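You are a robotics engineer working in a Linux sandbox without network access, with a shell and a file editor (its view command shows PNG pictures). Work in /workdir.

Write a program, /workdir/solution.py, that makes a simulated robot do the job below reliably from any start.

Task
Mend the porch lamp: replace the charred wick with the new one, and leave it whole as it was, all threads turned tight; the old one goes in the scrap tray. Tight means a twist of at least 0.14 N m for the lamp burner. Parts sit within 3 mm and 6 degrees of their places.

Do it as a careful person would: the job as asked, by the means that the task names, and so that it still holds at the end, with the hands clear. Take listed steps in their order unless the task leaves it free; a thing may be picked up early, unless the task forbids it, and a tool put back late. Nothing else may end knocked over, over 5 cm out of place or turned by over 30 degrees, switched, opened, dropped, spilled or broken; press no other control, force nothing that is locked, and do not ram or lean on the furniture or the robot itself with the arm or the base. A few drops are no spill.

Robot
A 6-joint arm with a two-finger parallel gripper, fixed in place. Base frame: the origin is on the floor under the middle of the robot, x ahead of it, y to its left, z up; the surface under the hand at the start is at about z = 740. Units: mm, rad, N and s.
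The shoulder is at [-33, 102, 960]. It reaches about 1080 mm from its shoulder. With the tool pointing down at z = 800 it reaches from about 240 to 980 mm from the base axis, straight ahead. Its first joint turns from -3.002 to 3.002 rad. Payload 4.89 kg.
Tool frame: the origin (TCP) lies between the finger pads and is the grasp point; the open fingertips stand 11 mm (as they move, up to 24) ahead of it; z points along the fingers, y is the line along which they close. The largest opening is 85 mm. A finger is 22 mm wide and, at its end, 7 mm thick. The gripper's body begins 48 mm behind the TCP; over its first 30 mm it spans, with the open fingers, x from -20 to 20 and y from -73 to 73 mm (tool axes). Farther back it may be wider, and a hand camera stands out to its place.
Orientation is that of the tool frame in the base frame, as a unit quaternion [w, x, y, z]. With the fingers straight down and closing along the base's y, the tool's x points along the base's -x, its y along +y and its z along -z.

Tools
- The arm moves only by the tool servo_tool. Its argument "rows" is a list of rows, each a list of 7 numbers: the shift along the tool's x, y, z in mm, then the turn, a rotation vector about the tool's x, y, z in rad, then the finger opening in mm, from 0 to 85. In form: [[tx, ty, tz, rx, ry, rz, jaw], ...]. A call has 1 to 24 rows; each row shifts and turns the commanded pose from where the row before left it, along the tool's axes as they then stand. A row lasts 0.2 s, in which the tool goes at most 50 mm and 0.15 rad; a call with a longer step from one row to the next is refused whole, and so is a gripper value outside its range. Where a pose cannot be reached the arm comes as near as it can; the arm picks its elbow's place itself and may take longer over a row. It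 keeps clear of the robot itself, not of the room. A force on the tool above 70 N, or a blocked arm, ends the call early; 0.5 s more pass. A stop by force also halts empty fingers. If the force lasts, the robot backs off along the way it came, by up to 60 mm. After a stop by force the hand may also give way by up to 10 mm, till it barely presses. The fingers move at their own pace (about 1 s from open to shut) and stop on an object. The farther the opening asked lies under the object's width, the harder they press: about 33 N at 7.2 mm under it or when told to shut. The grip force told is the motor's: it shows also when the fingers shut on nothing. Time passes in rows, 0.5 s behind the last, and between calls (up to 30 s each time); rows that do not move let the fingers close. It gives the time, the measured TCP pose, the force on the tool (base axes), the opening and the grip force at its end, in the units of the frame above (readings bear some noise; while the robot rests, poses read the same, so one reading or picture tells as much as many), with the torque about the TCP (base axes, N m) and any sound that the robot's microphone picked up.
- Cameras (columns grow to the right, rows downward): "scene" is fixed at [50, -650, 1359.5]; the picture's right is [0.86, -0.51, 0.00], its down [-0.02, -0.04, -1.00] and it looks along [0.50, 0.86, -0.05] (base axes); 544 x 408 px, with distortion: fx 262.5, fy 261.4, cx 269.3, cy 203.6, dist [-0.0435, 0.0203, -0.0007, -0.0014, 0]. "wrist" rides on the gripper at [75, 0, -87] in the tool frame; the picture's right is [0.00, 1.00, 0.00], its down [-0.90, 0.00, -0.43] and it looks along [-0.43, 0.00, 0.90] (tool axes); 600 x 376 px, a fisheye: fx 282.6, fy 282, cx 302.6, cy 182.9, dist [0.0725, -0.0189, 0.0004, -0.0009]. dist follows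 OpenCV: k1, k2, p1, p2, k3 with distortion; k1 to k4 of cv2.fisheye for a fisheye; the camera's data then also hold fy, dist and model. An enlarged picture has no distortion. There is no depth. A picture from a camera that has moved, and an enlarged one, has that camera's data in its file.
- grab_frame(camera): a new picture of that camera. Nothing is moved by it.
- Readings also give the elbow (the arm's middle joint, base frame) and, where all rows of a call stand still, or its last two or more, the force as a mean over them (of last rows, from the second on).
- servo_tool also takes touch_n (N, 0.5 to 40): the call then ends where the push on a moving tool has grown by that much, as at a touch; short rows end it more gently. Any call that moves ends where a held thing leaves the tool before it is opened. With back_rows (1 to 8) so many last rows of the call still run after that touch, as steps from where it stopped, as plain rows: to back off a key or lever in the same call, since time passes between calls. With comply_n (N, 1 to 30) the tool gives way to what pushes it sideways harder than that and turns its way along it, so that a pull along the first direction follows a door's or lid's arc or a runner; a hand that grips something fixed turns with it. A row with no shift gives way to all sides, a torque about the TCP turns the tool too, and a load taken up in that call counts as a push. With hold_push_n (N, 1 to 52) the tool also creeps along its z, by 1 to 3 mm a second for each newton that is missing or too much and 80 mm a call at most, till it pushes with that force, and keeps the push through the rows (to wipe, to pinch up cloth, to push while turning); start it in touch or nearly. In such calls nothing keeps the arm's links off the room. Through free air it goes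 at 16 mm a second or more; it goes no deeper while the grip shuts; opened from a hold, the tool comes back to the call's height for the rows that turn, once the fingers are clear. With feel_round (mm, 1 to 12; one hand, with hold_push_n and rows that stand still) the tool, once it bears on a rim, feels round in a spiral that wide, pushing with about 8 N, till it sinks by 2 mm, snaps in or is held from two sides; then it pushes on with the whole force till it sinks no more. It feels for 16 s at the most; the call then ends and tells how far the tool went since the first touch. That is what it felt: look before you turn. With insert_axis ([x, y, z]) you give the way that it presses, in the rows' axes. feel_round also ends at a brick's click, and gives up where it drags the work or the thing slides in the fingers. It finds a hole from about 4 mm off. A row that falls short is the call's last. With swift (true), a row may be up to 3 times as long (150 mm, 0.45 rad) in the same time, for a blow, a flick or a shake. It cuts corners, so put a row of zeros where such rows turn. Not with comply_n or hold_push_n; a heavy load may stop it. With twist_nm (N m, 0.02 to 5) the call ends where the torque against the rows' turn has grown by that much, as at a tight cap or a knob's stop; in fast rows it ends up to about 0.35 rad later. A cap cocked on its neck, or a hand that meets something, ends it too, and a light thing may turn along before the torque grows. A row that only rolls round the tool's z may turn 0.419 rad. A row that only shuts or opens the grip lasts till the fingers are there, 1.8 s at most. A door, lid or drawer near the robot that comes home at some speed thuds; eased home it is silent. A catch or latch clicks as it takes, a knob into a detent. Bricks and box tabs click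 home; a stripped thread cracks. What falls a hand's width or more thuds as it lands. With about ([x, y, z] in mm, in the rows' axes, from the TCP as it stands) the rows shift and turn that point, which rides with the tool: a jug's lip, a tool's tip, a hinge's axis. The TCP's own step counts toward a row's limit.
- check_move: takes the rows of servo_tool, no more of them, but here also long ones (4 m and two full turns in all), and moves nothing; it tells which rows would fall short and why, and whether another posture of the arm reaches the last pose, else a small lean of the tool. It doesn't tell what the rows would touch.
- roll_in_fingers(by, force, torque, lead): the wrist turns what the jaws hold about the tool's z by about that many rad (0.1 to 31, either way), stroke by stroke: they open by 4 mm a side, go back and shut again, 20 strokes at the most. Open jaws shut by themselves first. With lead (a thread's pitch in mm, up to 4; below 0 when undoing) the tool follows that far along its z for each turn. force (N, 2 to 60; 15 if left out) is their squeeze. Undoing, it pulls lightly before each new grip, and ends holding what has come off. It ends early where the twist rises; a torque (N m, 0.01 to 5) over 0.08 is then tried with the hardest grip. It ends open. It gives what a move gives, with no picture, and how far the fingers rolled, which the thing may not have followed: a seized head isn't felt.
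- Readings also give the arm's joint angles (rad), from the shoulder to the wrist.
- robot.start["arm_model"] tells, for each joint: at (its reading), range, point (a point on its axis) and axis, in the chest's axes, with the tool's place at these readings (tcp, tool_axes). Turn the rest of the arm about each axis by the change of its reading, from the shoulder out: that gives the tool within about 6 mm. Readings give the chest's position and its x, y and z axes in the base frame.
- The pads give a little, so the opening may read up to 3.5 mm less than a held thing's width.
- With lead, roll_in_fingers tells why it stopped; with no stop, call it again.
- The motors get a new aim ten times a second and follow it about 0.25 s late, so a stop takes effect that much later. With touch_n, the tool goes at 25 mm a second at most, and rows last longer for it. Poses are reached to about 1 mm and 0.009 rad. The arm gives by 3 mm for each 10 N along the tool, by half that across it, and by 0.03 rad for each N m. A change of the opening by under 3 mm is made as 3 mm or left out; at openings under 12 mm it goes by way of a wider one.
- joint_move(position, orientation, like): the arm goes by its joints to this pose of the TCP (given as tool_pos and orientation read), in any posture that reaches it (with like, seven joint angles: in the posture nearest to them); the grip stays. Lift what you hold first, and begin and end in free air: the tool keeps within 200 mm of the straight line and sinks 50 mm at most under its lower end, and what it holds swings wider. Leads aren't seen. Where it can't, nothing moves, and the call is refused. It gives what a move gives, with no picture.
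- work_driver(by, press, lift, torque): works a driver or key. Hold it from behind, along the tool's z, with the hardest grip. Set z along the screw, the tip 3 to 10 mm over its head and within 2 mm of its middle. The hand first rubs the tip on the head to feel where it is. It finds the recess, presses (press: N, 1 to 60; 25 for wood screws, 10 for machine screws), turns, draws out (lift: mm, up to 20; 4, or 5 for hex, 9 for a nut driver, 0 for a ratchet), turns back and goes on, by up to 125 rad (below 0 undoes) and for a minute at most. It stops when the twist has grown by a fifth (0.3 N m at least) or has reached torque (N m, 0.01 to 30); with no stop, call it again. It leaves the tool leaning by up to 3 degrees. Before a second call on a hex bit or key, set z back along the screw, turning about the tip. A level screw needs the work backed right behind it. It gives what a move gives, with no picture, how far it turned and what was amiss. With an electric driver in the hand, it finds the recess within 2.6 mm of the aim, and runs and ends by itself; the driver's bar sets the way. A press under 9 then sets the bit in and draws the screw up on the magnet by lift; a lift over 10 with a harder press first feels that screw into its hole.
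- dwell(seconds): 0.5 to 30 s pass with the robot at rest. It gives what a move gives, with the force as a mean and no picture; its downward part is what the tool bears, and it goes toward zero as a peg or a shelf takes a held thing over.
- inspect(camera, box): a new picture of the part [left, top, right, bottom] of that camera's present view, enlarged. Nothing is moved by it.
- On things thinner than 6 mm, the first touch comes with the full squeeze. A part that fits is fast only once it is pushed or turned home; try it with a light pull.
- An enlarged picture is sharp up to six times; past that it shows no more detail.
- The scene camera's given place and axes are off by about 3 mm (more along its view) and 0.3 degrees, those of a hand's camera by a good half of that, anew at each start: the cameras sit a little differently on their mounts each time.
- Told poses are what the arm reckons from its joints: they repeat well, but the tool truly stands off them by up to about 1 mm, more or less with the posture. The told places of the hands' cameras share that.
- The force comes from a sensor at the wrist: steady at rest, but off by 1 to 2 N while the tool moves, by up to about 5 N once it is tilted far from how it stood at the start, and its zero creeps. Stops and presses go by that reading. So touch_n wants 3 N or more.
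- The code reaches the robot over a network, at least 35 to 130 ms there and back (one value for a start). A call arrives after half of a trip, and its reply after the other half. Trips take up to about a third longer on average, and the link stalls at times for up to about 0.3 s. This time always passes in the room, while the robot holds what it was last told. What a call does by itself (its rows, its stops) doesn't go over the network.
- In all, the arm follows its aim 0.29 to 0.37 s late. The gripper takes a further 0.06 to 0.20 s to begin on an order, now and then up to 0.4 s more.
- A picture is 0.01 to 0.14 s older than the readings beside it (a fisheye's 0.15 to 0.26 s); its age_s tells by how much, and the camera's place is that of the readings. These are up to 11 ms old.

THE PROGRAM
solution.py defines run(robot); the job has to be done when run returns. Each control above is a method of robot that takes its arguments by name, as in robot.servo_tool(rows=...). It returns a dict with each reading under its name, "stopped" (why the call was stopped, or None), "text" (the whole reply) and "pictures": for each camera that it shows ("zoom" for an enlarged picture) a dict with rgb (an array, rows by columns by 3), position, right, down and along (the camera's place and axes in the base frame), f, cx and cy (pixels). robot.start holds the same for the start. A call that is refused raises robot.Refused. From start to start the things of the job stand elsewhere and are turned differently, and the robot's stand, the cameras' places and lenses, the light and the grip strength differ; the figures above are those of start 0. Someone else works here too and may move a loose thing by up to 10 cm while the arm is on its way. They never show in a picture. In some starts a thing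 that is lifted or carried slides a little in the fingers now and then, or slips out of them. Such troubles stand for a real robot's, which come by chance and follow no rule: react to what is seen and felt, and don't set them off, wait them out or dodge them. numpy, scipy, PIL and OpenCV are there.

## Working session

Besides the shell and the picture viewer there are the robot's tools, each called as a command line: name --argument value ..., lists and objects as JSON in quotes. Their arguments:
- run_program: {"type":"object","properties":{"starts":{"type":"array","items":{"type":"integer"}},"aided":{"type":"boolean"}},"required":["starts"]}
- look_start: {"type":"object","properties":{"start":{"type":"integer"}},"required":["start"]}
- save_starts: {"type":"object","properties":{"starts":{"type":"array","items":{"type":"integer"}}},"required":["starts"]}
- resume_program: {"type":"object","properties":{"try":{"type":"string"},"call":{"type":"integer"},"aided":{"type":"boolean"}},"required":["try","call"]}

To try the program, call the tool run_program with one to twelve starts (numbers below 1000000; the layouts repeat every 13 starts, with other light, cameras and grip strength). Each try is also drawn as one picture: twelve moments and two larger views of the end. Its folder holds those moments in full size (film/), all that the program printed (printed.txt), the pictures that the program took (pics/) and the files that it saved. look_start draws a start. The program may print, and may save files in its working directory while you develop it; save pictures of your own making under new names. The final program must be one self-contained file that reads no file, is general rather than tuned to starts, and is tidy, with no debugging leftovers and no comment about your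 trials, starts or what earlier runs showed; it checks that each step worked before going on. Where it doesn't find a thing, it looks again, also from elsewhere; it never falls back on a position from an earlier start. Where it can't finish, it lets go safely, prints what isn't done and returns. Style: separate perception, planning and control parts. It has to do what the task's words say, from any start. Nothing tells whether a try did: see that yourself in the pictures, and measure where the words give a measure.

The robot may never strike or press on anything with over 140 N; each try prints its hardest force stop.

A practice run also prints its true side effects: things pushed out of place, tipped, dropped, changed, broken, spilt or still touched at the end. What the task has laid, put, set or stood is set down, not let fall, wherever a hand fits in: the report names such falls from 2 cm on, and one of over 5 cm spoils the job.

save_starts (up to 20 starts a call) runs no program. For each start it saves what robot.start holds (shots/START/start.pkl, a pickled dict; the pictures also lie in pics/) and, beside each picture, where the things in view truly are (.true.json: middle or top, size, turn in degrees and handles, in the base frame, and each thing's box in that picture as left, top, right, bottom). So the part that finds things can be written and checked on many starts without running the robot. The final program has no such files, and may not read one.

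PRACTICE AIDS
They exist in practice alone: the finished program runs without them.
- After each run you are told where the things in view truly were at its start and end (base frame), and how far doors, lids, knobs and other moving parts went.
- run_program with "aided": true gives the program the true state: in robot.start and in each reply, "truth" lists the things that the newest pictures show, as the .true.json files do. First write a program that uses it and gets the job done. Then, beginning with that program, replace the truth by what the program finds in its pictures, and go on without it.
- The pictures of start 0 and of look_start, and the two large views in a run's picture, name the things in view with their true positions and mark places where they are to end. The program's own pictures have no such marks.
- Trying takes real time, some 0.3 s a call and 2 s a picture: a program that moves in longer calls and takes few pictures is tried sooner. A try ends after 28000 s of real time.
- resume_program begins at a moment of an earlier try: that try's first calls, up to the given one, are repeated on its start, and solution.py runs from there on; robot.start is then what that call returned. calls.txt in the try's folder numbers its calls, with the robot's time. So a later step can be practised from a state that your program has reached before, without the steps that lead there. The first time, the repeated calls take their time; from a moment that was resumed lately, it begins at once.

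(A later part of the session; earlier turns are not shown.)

run_program --starts '[0,1,2]' --aided true

```text
start 0: the program ran to its end; ended at 614 s after 365 calls; force stops 0; side effects: none; picture: runs/010_start0/film.png
truly, at the start (base frame, mm): lamp font middle [437.0, 567.0, 798.0], turned 22.0 degrees; new wick middle [407.0, 835.0, 751.0], turned 136.0 degrees; glass chimney middle [437.0, 567.0, 920.0], turned 22.0 degrees; enamel shade middle [437.0, 567.0, 916.0], turned 22.0 degrees; lamp burner middle [437.0, 567.0, 841.0], turned 22.0 degrees; scrap tray inside top [726.0, 400.0, 744.0], turned -50.0 degrees
truly, at the end (base frame, mm): lamp font middle [437.0, 567.0, 798.0], turned 22.0 degrees; flame spreader middle [437.0, 568.0, 858.0], turned 22.0 degrees; glass chimney middle [438.0, 567.0, 920.0], turned 22.0 degrees; enamel shade middle [438.0, 567.0, 916.0], turned 22.0 degrees; lamp burner middle [437.0, 567.0, 841.0], turned 6.0 degrees; charred wick middle [735.0, 398.0, 765.0], turned -5.0 degrees; scrap tray inside top [726.0, 400.0, 744.0], turned -50.0 degrees
.6] F[0.05, -0.09, -0.79] Mz0.0 g46.8/32.4 
   349 inspect [356, 91, 493, 228]
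  * find_upright glass chimney mid [437.68 567.52 919.85] foot_z 852.4 ax [0.003, -0.0, 1.0] sup 0.80 view 0.76 (0.2s)  TRUE [438.0, 568.0, 920.0] yaw 22.0 tilt 0
   350 t588 n3 d[0. 0. 0.] r0.00 j36  -> [524.0, 497.8, 1054.6] F[0.03, -0.03, -0.77] Mz0.0 g46.8/32.6 
   351 inspect [141, 65, 449, 372]
  * find_in_hand enamel shade mid [ 524.08  497.56 1025.31] foot_z 1001.2 ax [-0.004, -0.003, 1.0] sup 0.88 view 0.88 (0.1s) tool [ 0.51  0.01 53.39] TRUE [524.0, 498.0, 1026.0] yaw 22.0 tilt 0
   352 t590 n7 d[-10.3 111.    5.8] r0.00 j36  -> [437.1, 567.5, 1048.4] F[0.4, 0.3, -0.3] Mz0.02 g46.8/32.5 
   353 t592 n3 d[0. 0. 0.] r0.00 j36  -> [437.3, 567.4, 1048.4] F[0.57, 0.4, -0.21] Mz0.02 g46.8/32.9 
   354 inspect [141, 64, 449, 372]
  * find_in_hand enamel shade mid [ 436.86  566.93 1019.06] foot_z 995.0 ax [0.006, 0.003, 1.0] sup 0.88 view 0.88 (0.1s) tool [ 0.83  0.09 53.44] TRUE [437.0, 568.0, 1019.0] yaw 22.0 tilt 0
   355 t593 n2 d[-0.3 -0.2 -0.2] r0.00 j36  -> [437.3, 567.4, 1048.4] F[0.7, 0.7, -0.4] Mz0.01 g46.8/32.6 
   356 t598 n24 d[ 0.2  0.  47.9] r0.00 j36 {'touch_n': 5.0} -> [437.7, 568.3, 1000.7] F[-0.7, 0.8, -0.2] Mz0.01 g46.8/32.8 
   357 t604 n24 d[ 0.2  0.  47.9] r0.00 j36 {'touch_n': 5.0} -> [438.4, 568.2, 952.4] F[0.5, 0.1, 0.4] Mz0.02 g46.8/32.7 
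   358 t605 n8 d[ 0.1  0.  16. ] r0.00 j36 {'touch_n': 5.0} -> [438.6, 568.3, 945.2] F[-0.3, -0.8, 0.3] Mz0.01 g46.8/32.5 stopped in row 6: the force on the tool changed by as much as was asked; the commanded pose now lies on the row's line, as far along as the tool got
   359 t607 n2 d[0. 0. 0.] r0.00 j64  -> [438.6, 568.3, 945.2] F[-0.33, -0.18, 0.23] Mz0.0 g64.0/0.1 
   360 t608 n3 d[ -0.1  -0.  -23.1] r0.00 j64  -> [438.2, 568.2, 968.4] F[-0.1, -0.2, -0.5] Mz0.0 g64.0/0.1 
# put_on enamel shade
   361 t609 n4 d[ -0.3  -0.1 -47.2] r0.00 j64  -> [438.1, 568.1, 1015.7] F[-0.3, 0.5, -0.6] Mz0.0 g64.0/0.0 
   362 t610 n2 d[-0.3 -0.6 -7.9] r0.00 j85  -> [438.5, 568.2, 1023.1] F[-0.7, -0.1, 0.5] Mz0.02 g84.8/0.1 
   363 t612 n3 d[0. 0. 0.] r0.00 j85  -> [438.6, 568.2, 1023.1] F[-0.44, 0.28, 0.53] Mz0.02 g84.8/0.1 
   364 inspect [187, 51, 406, 270]
  * find_upright enamel shade mid [437.13 566.97 915.73] foot_z 891.6 ax [-0.0, 0.002, 1.0] sup 0.94 view 0.77 (0.2s)  TRUE [438.0, 567.0, 916.0] yaw 22.0 tilt 0
   365 t614 n8 d[ 202.8    0.6 -116.3] r-0.00 j85  -> [325.8, 399.6, 1139.8] F[-0.2, 0.1, 0.7] Mz0.0 g85.3/0.0

start 1: the program ran to its end; ended at 616 s after 343 calls; force stops 0; side effects: none; picture: runs/010_start1/film.png
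truly, at the start (base frame, mm): lamp font middle [578.0, 670.0, 798.0], turned -39.0 degrees; new wick middle [413.0, 737.0, 770.0], turned 143.0 degrees; glass chimney middle [578.0, 670.0, 920.0], turned -39.0 degrees; enamel shade middle [578.0, 670.0, 916.0], turned -39.0 degrees; lamp burner middle [578.0, 670.0, 841.0], turned -39.0 degrees; scrap tray inside top [838.0, 421.0, 744.0], turned -49.0 degrees
truly, at the end (base frame, mm): lamp font middle [578.0, 670.0, 798.0], turned -39.0 degrees; flame spreader middle [578.0, 669.0, 858.0], turned -39.0 degrees; glass chimney middle [578.0, 669.0, 920.0], turned -42.0 degrees; enamel shade middle [578.0, 669.0, 916.0], turned -38.0 degrees; lamp burner middle [578.0, 670.0, 841.0], turned -56.0 degrees; charred wick middle [852.0, 420.0, 765.0], turned -63.0 degrees; scrap tray inside top [838.0, 421.0, 744.0], turned -49.0 degrees
7 668.76 921.02] foot_z 853.5 ax [0.001, 0.003, 1.0] sup 0.83 view 0.75 (0.2s)  TRUE [578.0, 670.0, 920.0] yaw -41.0 tilt 0
   327 t586 n3 d[0. 0. 0.] r0.00 j36  -> [660.6, 594.5, 1055.8] F[0.13, -0.53, -0.64] Mz0.01 g44.8/38.6 
   328 inspect [140, 60, 452, 371]
  * find_in_hand enamel shade mid [ 661.24  594.84 1026.19] foot_z 1002.1 ax [0.003, 0.006, 1.0] sup 0.92 view 0.81 (0.1s) tool [ 2.06 -0.16 53.67] TRUE [661.0, 595.0, 1025.0] yaw -38.0 tilt 0
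   329 t588 n7 d[ -6.9 110.8   5.9] r-0.00 j36  -> [576.7, 668.3, 1049.9] F[0.6, -0.9, -0.7] Mz0.02 g44.8/38.7 
   330 t590 n3 d[0. 0. 0.] r0.00 j36  -> [576.9, 668.2, 1049.8] F[0.46, -0.93, -0.76] Mz0.02 g44.8/39.0 
   331 inspect [141, 59, 453, 371]
  * find_in_hand enamel shade mid [ 577.66  669.03 1020.11] foot_z 996.0 ax [0.002, -0.006, 1.0] sup 0.89 view 0.81 (0.1s) tool [ 1.84 -0.03 53.78] TRUE [577.0, 669.0, 1019.0] yaw -38.0 tilt 1
   332 t591 n2 d[ 0.1 -0.2 -0.3] r0.00 j36  -> [576.7, 668.3, 1050.8] F[0.4, -0.9, -0.3] Mz0.02 g44.8/39.4 
   333 t597 n24 d[ 2.6  0.2 47.7] r0.00 j36 {'touch_n': 5.0} -> [577.6, 668.0, 1002.7] F[0.0, -0.5, -0.1] Mz0.02 g44.8/39.1 
   334 t602 n24 d[ 2.6  0.2 47.7] r0.00 j36 {'touch_n': 5.0} -> [577.7, 668.4, 953.9] F[0.5, -0.4, -0.2] Mz0.02 g44.8/39.8 
   335 t604 n9 d[ 1.   0.1 17.9] r0.00 j36 {'touch_n': 5.0} -> [577.9, 668.7, 946.4] F[-0.3, -0.3, 1.5] Mz0.02 g44.8/39.0 stopped in row 7: the force on the tool changed by as much as was asked; the commanded pose now lies on the row's line, as far along as the tool got
   336 t606 n2 d[0. 0. 0.] r0.00 j64  -> [577.9, 668.7, 946.4] F[-0.28, -0.39, 1.05] Mz0.01 g64.8/0.0 
   337 t607 n3 d[ -1.3  -0.1 -23. ] r0.00 j64  -> [577.5, 668.2, 969.1] F[-0.2, -0.3, 0.1] Mz-0.01 g64.8/0.1 
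# put_on enamel shade
   338 t609 n4 d[ -2.6  -0.2 -48. ] r0.00 j64  -> [577.5, 668.4, 1017.7] F[0.0, -0.4, -0.4] Mz0.01 g64.8/0.1 
   339 t610 n2 d[-2.3 -0.4 -7.2] r-0.00 j85  -> [579.4, 669.5, 1024.4] F[0.0, -0.4, -0.6] Mz0.0 g84.8/0.1 
   340 t611 n3 d[0. 0. 0.] r0.00 j85  -> [579.4, 669.6, 1024.6] F[0.0, -0.34, -0.33] Mz0.0 g84.8/0.1 
   341 inspect [189, 48, 409, 268]
  * find_upright enamel shade mid [578.85 668.84 916.88] foot_z 892.8 ax [-0.004, 0.001, 1.0] sup 0.94 view 0.76 (0.2s)  TRUE [578.0, 669.0, 916.0] yaw -38.0 tilt 0
   342 t615 n12 d[ 367.4    1.  -114.6] r-0.00 j85  -> [354.8, 378.9, 1141.0] F[0.4, -0.2, 0.0] Mz0.0 g84.8/0.0 
   343 t616 n2 d[0.2 0.8 1. ] r0.00 j85  -> [354.1, 379.6, 1139.8] F[0.5, -0.1, 0.1] Mz0.01 g84.8/0.0

start 2: the program ran to its end; ended at 370 s after 214 calls; force stops 0; side effects: none; picture: runs/010_start2/film.png
truly, at the start (base frame, mm): lamp font middle [627.0, 632.0, 798.0], turned -31.0 degrees; new wick middle [319.0, 856.0, 761.0], turned -68.0 degrees; glass chimney middle [627.0, 632.0, 920.0], turned -31.0 degrees; enamel shade middle [627.0, 632.0, 916.0], turned -31.0 degrees; lamp burner middle [627.0, 632.0, 841.0], turned -31.0 degrees; scrap tray inside top [785.0, 519.0, 744.0], turned -21.0 degrees
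truly, at the end (base frame, mm): lamp font middle [627.0, 632.0, 798.0], turned -31.0 degrees; new wick middle [319.0, 856.0, 761.0], turned -68.0 degrees; flame spreader middle [627.0, 632.0, 858.0], turned -32.0 degrees; glass chimney middle [619.0, 531.0, 765.0], turned 54.0 degrees; enamel shade middle [494.0, 352.0, 764.0], turned -40.0 degrees; lamp burner middle [627.0, 632.0, 841.0], turned -31.0 degrees; scrap tray inside top [785.0, 519.0, 744.0], turned -21.0 degrees
truly, parts that move: cake box left side turns from 90 (shut) to 0 (open) degrees: 0 at the start, 0 to 0 on the way, 0 at the end
foot_z 740.0 ax [0.001, 0.002, 1.0] sup 0.07 view 0.86 (0.2s)  TRUE [619.0, 531.0, 765.0] yaw 54.0 tilt 98
  * find_lying glass chimney mid [343.05 859.51 756.46] foot_z 756.4 ax [0.511, -0.86, 0.001] sup 0.12 view 0.94 (2.5s)  TRUE [619.0, 531.0, 765.0] yaw 54.0 tilt 98
   213 t369 n15 d[  14.8 -441.1   -4.4] r0.96 j85  -> [195.3, 444.1, 1199.9] F[1.8, 0.1, -0.3] Mz0.08 g85.1/0.0 
   214 t370 n14 d[  -0.2 -411.7    0.1] r0.89 j85  -> [195.2, 444.3, 1200.0] F[1.6, -0.1, 0.0] Mz0.08 g85.1/0.0 
Trying again: a place is out of reach.
Traceback (most recent call last):
  File "solution.py", line 1403, in run
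    try: _run(_S)
         ~~~~^^^^
  File "solution.py", line 1357, in run
    job.persist(job.take_off, part)
    ~~~~~~~~~~~^^^^^^^^^^^^^^^^^^^^
  File "solution.py", line 1350, in persist
    raise last
  File "solution.py", line 1343, in persist
    if step(*parts):
       ~~~~^^^^^^^^
  File "solution.py", line 1397, in g
    print('#', name, *[x.name if isinstance(x, Part) else x.part.name if isinstance(x, Body) else '' for x in a]); return f(self, *a, **k)
                                                                                                                          ~^^^^^^^^^^^^^^^
  File "solution.py", line 1303, in take_off
    body = self.locate(part)
  File "solution.py", line 1105, in locate
    body = sighting.body if sighting.score > SURE else self.search_table(part)
                                                       ~~~~~~~~~~~~~~~~~^^^^^^
  File "solution.py", line 1397, in g
    print('#', name, *[x.name if isinstance(x, Part) else x.part.name if isinstance(x, Body) else '' for x in a]); return f(self, *a, **k)
                                                                                                                          ~^^^^^^^^^^^^^^^
  File "solution.py", line 1077, in search_table
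    for view in self.overviews(self.workspace.bearing(lamp)):
                ~~~~~~~~~~~~~~^^^^^^^^^^^^^^^^^^^^^^^^^^^^^^
  File "solution.py", line 1033, in overviews
    self.travel(self.workspace.polar(bearing + aside, 480, TABLE_Z + 460),
    ~~~~~~~~~~~^^^^^^^^^^^^^^^^^^^^^^^^^^^^^^^^^^^^^^^^^^^^^^^^^^^^^^^^^^^
  File "solution.py", line 1019, in travel
    arm.move(above, rot)
    ~~~~~~~~^^^^^^^^^^^^
  File "solution.py", line 924, in move
    raise Trouble("a place is out of reach")
<run_path>.Trouble: a place is out of reach
```

```bash
cd /workdir; ls -d runs/01*; for r in runs/010*; do echo $r; grep -E 'Trying|Error|Trouble|stopped on' $r/printed.txt | head; done
```

```text
runs/010_start0
runs/010_start1
runs/010_start2
runs/010_start0
runs/010_start1
runs/010_start2
Trying again: the glass chimney slipped out of the fingers.
Trying again: a place is out of reach.
Trying again: a place is out of reach.
Trying again: a place is out of reach.
Trying again: a place is out of reach.
Trying again: a place is out of reach.
Trying again: a place is out of reach.
Trying again: a place is out of reach.
Trying again: a place is out of reach.
    raise Trouble("a place is out of reach")
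```

```bash
cd /workdir; sed -n '/^# take_off enamel/,/^# search_table glass/p' runs/010_start2/printed.txt | cut -c1-330 | head -80; grep -n -B3 -A3 'out of reach' runs/010_start2/printed.txt | cut -c1-200 | head -20
```

```text
# take_off enamel shade
    31 t47 n13 d[-333.5   -0.2  233.8] r0.00 j85  -> [626.7, 632.1, 1022.7] F[0.0, -0.3, 0.0] Mz0.01 g85.1/0.1 
    32 t49 n3 d[0. 0. 0.] r0.00 j85  -> [626.7, 632.0, 1023.1] F[-0.02, -0.33, -0.26] Mz0.01 g85.1/0.1 
    33 inspect [194, 50, 415, 271]
  * find_upright enamel shade mid [629.29 630.78 916.75] foot_z 892.6 ax [0.003, 0.002, 1.0] sup 0.95 view 0.75 (0.2s)  TRUE [627.0, 632.0, 916.0] yaw -31.0 tilt 0
# pick enamel shade 
    34 t50 n2 d[-0.4 -2.7 12.4] r0.00 j68  -> [629.4, 630.1, 1010.7] F[-0.3, -0.3, 0.1] Mz0.0 g68.4/0.1 
    35 t54 n17 d[ 3.2  0.1 64.3] r0.00 j68 {'touch_n': 6.0} -> [629.6, 630.2, 946.3] F[0.7, 0.4, 0.3] Mz0.01 g68.4/0.0 
    36 t56 n2 d[0. 0. 0.] r0.00 j36  -> [629.5, 630.2, 946.6] F[0.28, 0.51, 0.7] Mz0.01 g46.4/27.6 
    37 t61 n24 d[ -4.9  -0.4 -92.9] r0.00 j36 {'touch_n': 9.0} -> [629.7, 630.3, 1039.4] F[0.0, -0.1, -1.0] Mz-0.04 g46.4/27.7 
    38 t62 n2 d[-0.4 -0.  -7.7] r0.00 j36 {'touch_n': 9.0} -> [629.9, 630.3, 1047.1] F[0.2, 0.0, -1.1] Mz-0.03 g46.4/27.2 
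# stand 
    39 t63 n2 d[-0.1  0.  -2. ] r0.00 j36  -> [629.3, 629.8, 1049.8] F[0.2, -0.4, -1.1] Mz-0.03 g46.4/27.7 
    40 t66 n10 d[ 288.5 -108.4  -14.6] r0.16 j36  -> [495.7, 351.2, 1048.4] F[0.9, -0.2, -0.9] Mz0.0 g46.4/27.4 
    41 t69 n12 d[ 10.5  -0.9 204.6] r0.00 j36  -> [496.0, 351.1, 844.3] F[0.6, 0.3, -0.5] Mz0.0 g46.4/27.5 
    42 t70 n3 d[0. 0. 0.] r0.00 j36  -> [496.0, 351.1, 844.1] F[0.49, 0.38, -0.56] Mz-0.01 g46.4/27.8 
    43 inspect [151, 60, 464, 372]
  * find_in_hand enamel shade mid [497.56 350.46 814.63] foot_z 790.5 ax [0.013, -0.008, 1.0] sup 0.94 view 0.85 (0.0s) tool [ 2.23 -1.36 53.52] TRUE [495.0, 351.0, 814.0] yaw -40.0 tilt 1
    44 t71 n2 d[0.4 2.3 0.5] r-0.00 j36  -> [494.0, 352.5, 844.0] F[0.1, 0.2, -0.3] Mz-0.02 g46.4/26.9 
    45 t75 n16 d[ 2.6  0.4 47.1] r0.00 j36 {'touch_n': 4.0} -> [493.9, 351.8, 797.0] F[0.8, -0.4, -0.5] Mz0.0 g46.4/26.9 
    46 t77 n17 d[ 1.   0.2 17. ] r0.00 j36 {'touch_n': 3.5} -> [494.1, 352.0, 794.6] F[0.4, 0.2, 0.8] Mz0.0 g46.4/27.6 stopped in row 6: the force on the tool changed by as much as was asked; the commanded pose now lies on the row's line, as far along as the tool got
    47 t78 n2 d[0. 0. 0.] r0.00 j64  -> [494.1, 352.0, 794.6] F[0.35, 0.2, 0.17] Mz0.01 g64.9/0.0 
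    48 t80 n3 d[ -1.4  -0.2 -23.4] r0.00 j64  -> [494.2, 351.7, 818.1] F[0.3, 0.0, 0.0] Mz-0.02 g64.9/0.0 
# take_off enamel shade
    49 t80 n2 d[-0.8 -2.  -7.2] r0.00 j85  -> [496.4, 350.8, 825.2] F[-0.3, -0.2, -0.4] Mz-0.03 g85.1/0.1 
    50 t82 n3 d[0. 0. 0.] r0.00 j85  -> [496.3, 350.8, 825.1] F[-0.08, -0.26, -0.37] Mz-0.04 g85.1/0.0 
    51 inspect [169, 54, 441, 325]
  * find_upright enamel shade mid [495.18 351.85 765.15] foot_z 741.1 ax [0.003, 0.001, 1.0] sup 0.96 view 1.00 (0.1s)  TRUE [494.0, 352.0, 764.0] yaw -40.0 tilt 0
# take_off glass chimney
    52 t85 n11 d[   0.1   -0.1 -182.7] r0.00 j85  -> [495.4, 351.0, 1008.5] F[-0.2, -0.5, -0.3] Mz-0.03 g85.1/0.0 
    53 t87 n10 d[-287.5  114.7  -15.1] r-0.16 j85  -> [629.0, 631.3, 1022.3] F[-0.6, -0.6, -0.6] Mz-0.01 g85.1/0.1 
    54 t89 n3 d[0. 0. 0.] r0.00 j85  -> [629.1, 631.0, 1022.6] F[-0.51, -0.57, -0.23] Mz0.0 g85.1/0.0 
    55 inspect [209, 67, 398, 256]
  * find_upright glass chimney mid [628.58 630.79 920.51] foot_z 853.0 ax [0.006, 0.006, 1.0] sup 0.78 view 0.97 (0.7s)  TRUE [628.0, 631.0, 920.0] yaw -31.0 tilt 0
# pick glass chimney 
    56 t90 n3 d[ 2.3  0.3 10.1] r-0.00 j55  -> [627.6, 629.8, 1012.9] F[1.0, 0.8, 0.2] Mz0.02 g55.2/0.0 
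    57 t93 n10 d[ 5.7 -0.  37.8] r-0.00 j55 {'touch_n': 6.0} -> [627.6, 629.7, 973.8] F[1.0, 0.2, 0.9] Mz0.0 g55.2/0.1 
    58 t95 n2 d[0. 0. 0.] r0.00 j27  -> [627.6, 629.7, 973.8] F[1.29, 0.25, 0.94] Mz0.02 g33.7/20.4 
    59 t97 n9 d[ -4.8   0.  -32.1] r-0.00 j27 {'touch_n': 9.0} -> [627.2, 629.3, 1007.3] F[0.3, -0.3, 0.0] Mz-0.02 g31.7/7.5 
# stand 
    60 t98 n2 d[-0.3 -0.  -2. ] r0.00 j27  -> [627.4, 629.3, 1008.7] F[0.9, 0.7, -0.6] Mz-0.03 g31.7/16.4 
    61 t100 n11 d[  98.3 -321.9  -14.9] r0.41 j27  -> [657.6, 545.0, 1009.0] F[0.2, 0.9, 0.1] Mz-0.03 g27.3/0.1 stopped in row 3: the held thing left the tool; the commanded pose is now the measured one
Trying again: the glass chimney slipped out of the fingers.
# take_off glass chimney
    62 t101 n4 d[ -7.4  -0.1 -48.9] r0.00 j27  -> [657.6, 545.2, 1058.4] F[0.8, 0.2, -0.6] Mz0.0 g27.3/0.0 
    63 t103 n3 d[-1.6 -0.1 -0.7] r-0.01 j85  -> [658.9, 546.1, 1059.7] F[-0.3, -0.2, -0.5] Mz0.0 g85.1/0.1 
    64 t104 n3 d[0. 0. 0.] r0.00 j85  -> [658.9, 546.1, 1059.8] F[-0.43, -0.41, -0.51] Mz-0.01 g85.1/0.1 
    65 inspect [209, 67, 398, 255]
  * find_upright glass chimney mid [664.11 545.08 807.49] foot_z 740.0 ax [-0.001, 0.0, 1.0] sup 0.11 view 1.00 (0.1s)  TRUE [619.0, 531.0, 765.0] yaw 54.0 tilt 98
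  * find_lying glass chimney mid [671.37 561.18 756.65] foot_z 756.9 ax [-0.498, -0.867, -0.003] sup 0.25 view 0.94 (0.8s)  TRUE [619.0, 531.0, 765.0] yaw 54.0 tilt 98
    66 t106 n3 d[0. 0. 0.] r0.00 j85  -> [658.9, 546.1, 1059.8] F[-0.44, -0.41, -0.53] Mz-0.01 g85.1/0.1 
    67 inspect [138, 0, 468, 330]
  * find_upright glass chimney mid [621.38 620.54 807.2 ] foot_z 739.7 ax [0.0, 0.0, 1.0] sup 0.48 view 0.40 (1.3s)  TRUE [619.0, 531.0, 765.0] yaw 54.0 tilt 98
  * find_lying glass chimney mid [685.98 552.32 758.83] foot_z 759.9 ax [-0.507, -0.862, -0.016] sup 0.36 view 1.00 (1.7s)  TRUE [619.0, 531.0, 765.0] yaw 54.0 tilt 98
# search_table glass chimney
107-  * find_lying glass chimney mid [335.35 867.37 756.43] foot_z 756.4 ax [0.509, -0.861, 0.001] sup 0.12 view 0.96 (2.0s)  TRUE [619.0, 531.0, 765.0] yaw 54.0 tilt 98
108-    79 t127 n15 d[  14.9 -441.1   -4.7] r0.96 j85  -> [197.8, 443.3, 1199.9] F[1.0, 0.6, 0.0] Mz0.04 g85.1/0.1 
109-    80 t127 n14 d[  -1.1 -409.7   -0.3] r0.88 j85  -> [197.7, 443.4, 1199.9] F[1.4, 0.3, 0.2] Mz0.05 g85.1/0.2 
110:Trying again: a place is out of reach.
111-# take_off glass chimney
112-    81 t131 n16 d[-299.  -334.7  185.2] r0.51 j85  -> [659.3, 545.0, 1059.6] F[-0.8, -1.1, 0.4] Mz0.0 g85.1/0.1 
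113-    82 t132 n3 d[0. 0. 0.] r0.00 j85  -> [659.1, 545.1, 1059.9] F[-0.58, -0.92, 0.15] Mz-0.01 g85.1/0.0 
--
135-  * find_lying glass chimney mid [326.35 889.28 756.51] foot_z 756.5 ax [-0.509, 0.861, 0.0] sup 0.11 view 0.91 (2.7s)  TRUE [619.0, 531.0, 765.0] yaw 54.0 tilt 98
136-    96 t156 n15 d[  14.7 -441.1   -4.7] r0.95 j85  -> [197.2, 444.2, 1200.2] F[1.7, 0.7, 0.5] Mz0.06 g85.1/0.0 
137-    97 t157 n14 d[  -0.1 -410.6    0.5] r0.88 j85  -> [197.0, 444.2, 1200.2] F[1.3, 0.6, 0.9] Mz0.05 g85.1/0.1 
138:Trying again: a place is out of reach.
139-# take_off glass chimney
140-    98 t160 n16 d[-297.6 -335.7  186.9] r0.52 j85  -> [658.7, 545.2, 1057.4] F[-0.6, -0.7, -0.6] Mz-0.01 g85.1/0.1 
141-    99 t162 n2 d[-0.5  0.5 -1.9] r0.00 j85  -> [658.8, 545.3, 1059.5] F[-0.6, 0.1, -1.3] Mz-0.02 g85.1/0.2 
--
169-  * find_lying glass chimney mid [ 162.88 1256.22  756.58] foot_z 756.6 ax [-0.998, -0.063, -0.0] sup 0.46 view 1.00 (3.6s)  TRUE [619.0, 531.0, 765.0] yaw 54.0 tilt 98
170-   117 t195 n15 d[  14.8 -441.1   -4. ] r0.96 j85  -> [196.5, 443.4, 1199.8] F[0.5, 0.3, 0.5] Mz0.02 g85.1/0.0 
171-   118 t196 n14 d[  -0.8 -410.5    0.1] r0.89 j85  -> [196.5, 443.5, 1199.8] F[0.4, 0.2, 0.2] Mz0.02 g85.1/0.0 
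172:Trying again: a place is out of reach.
```

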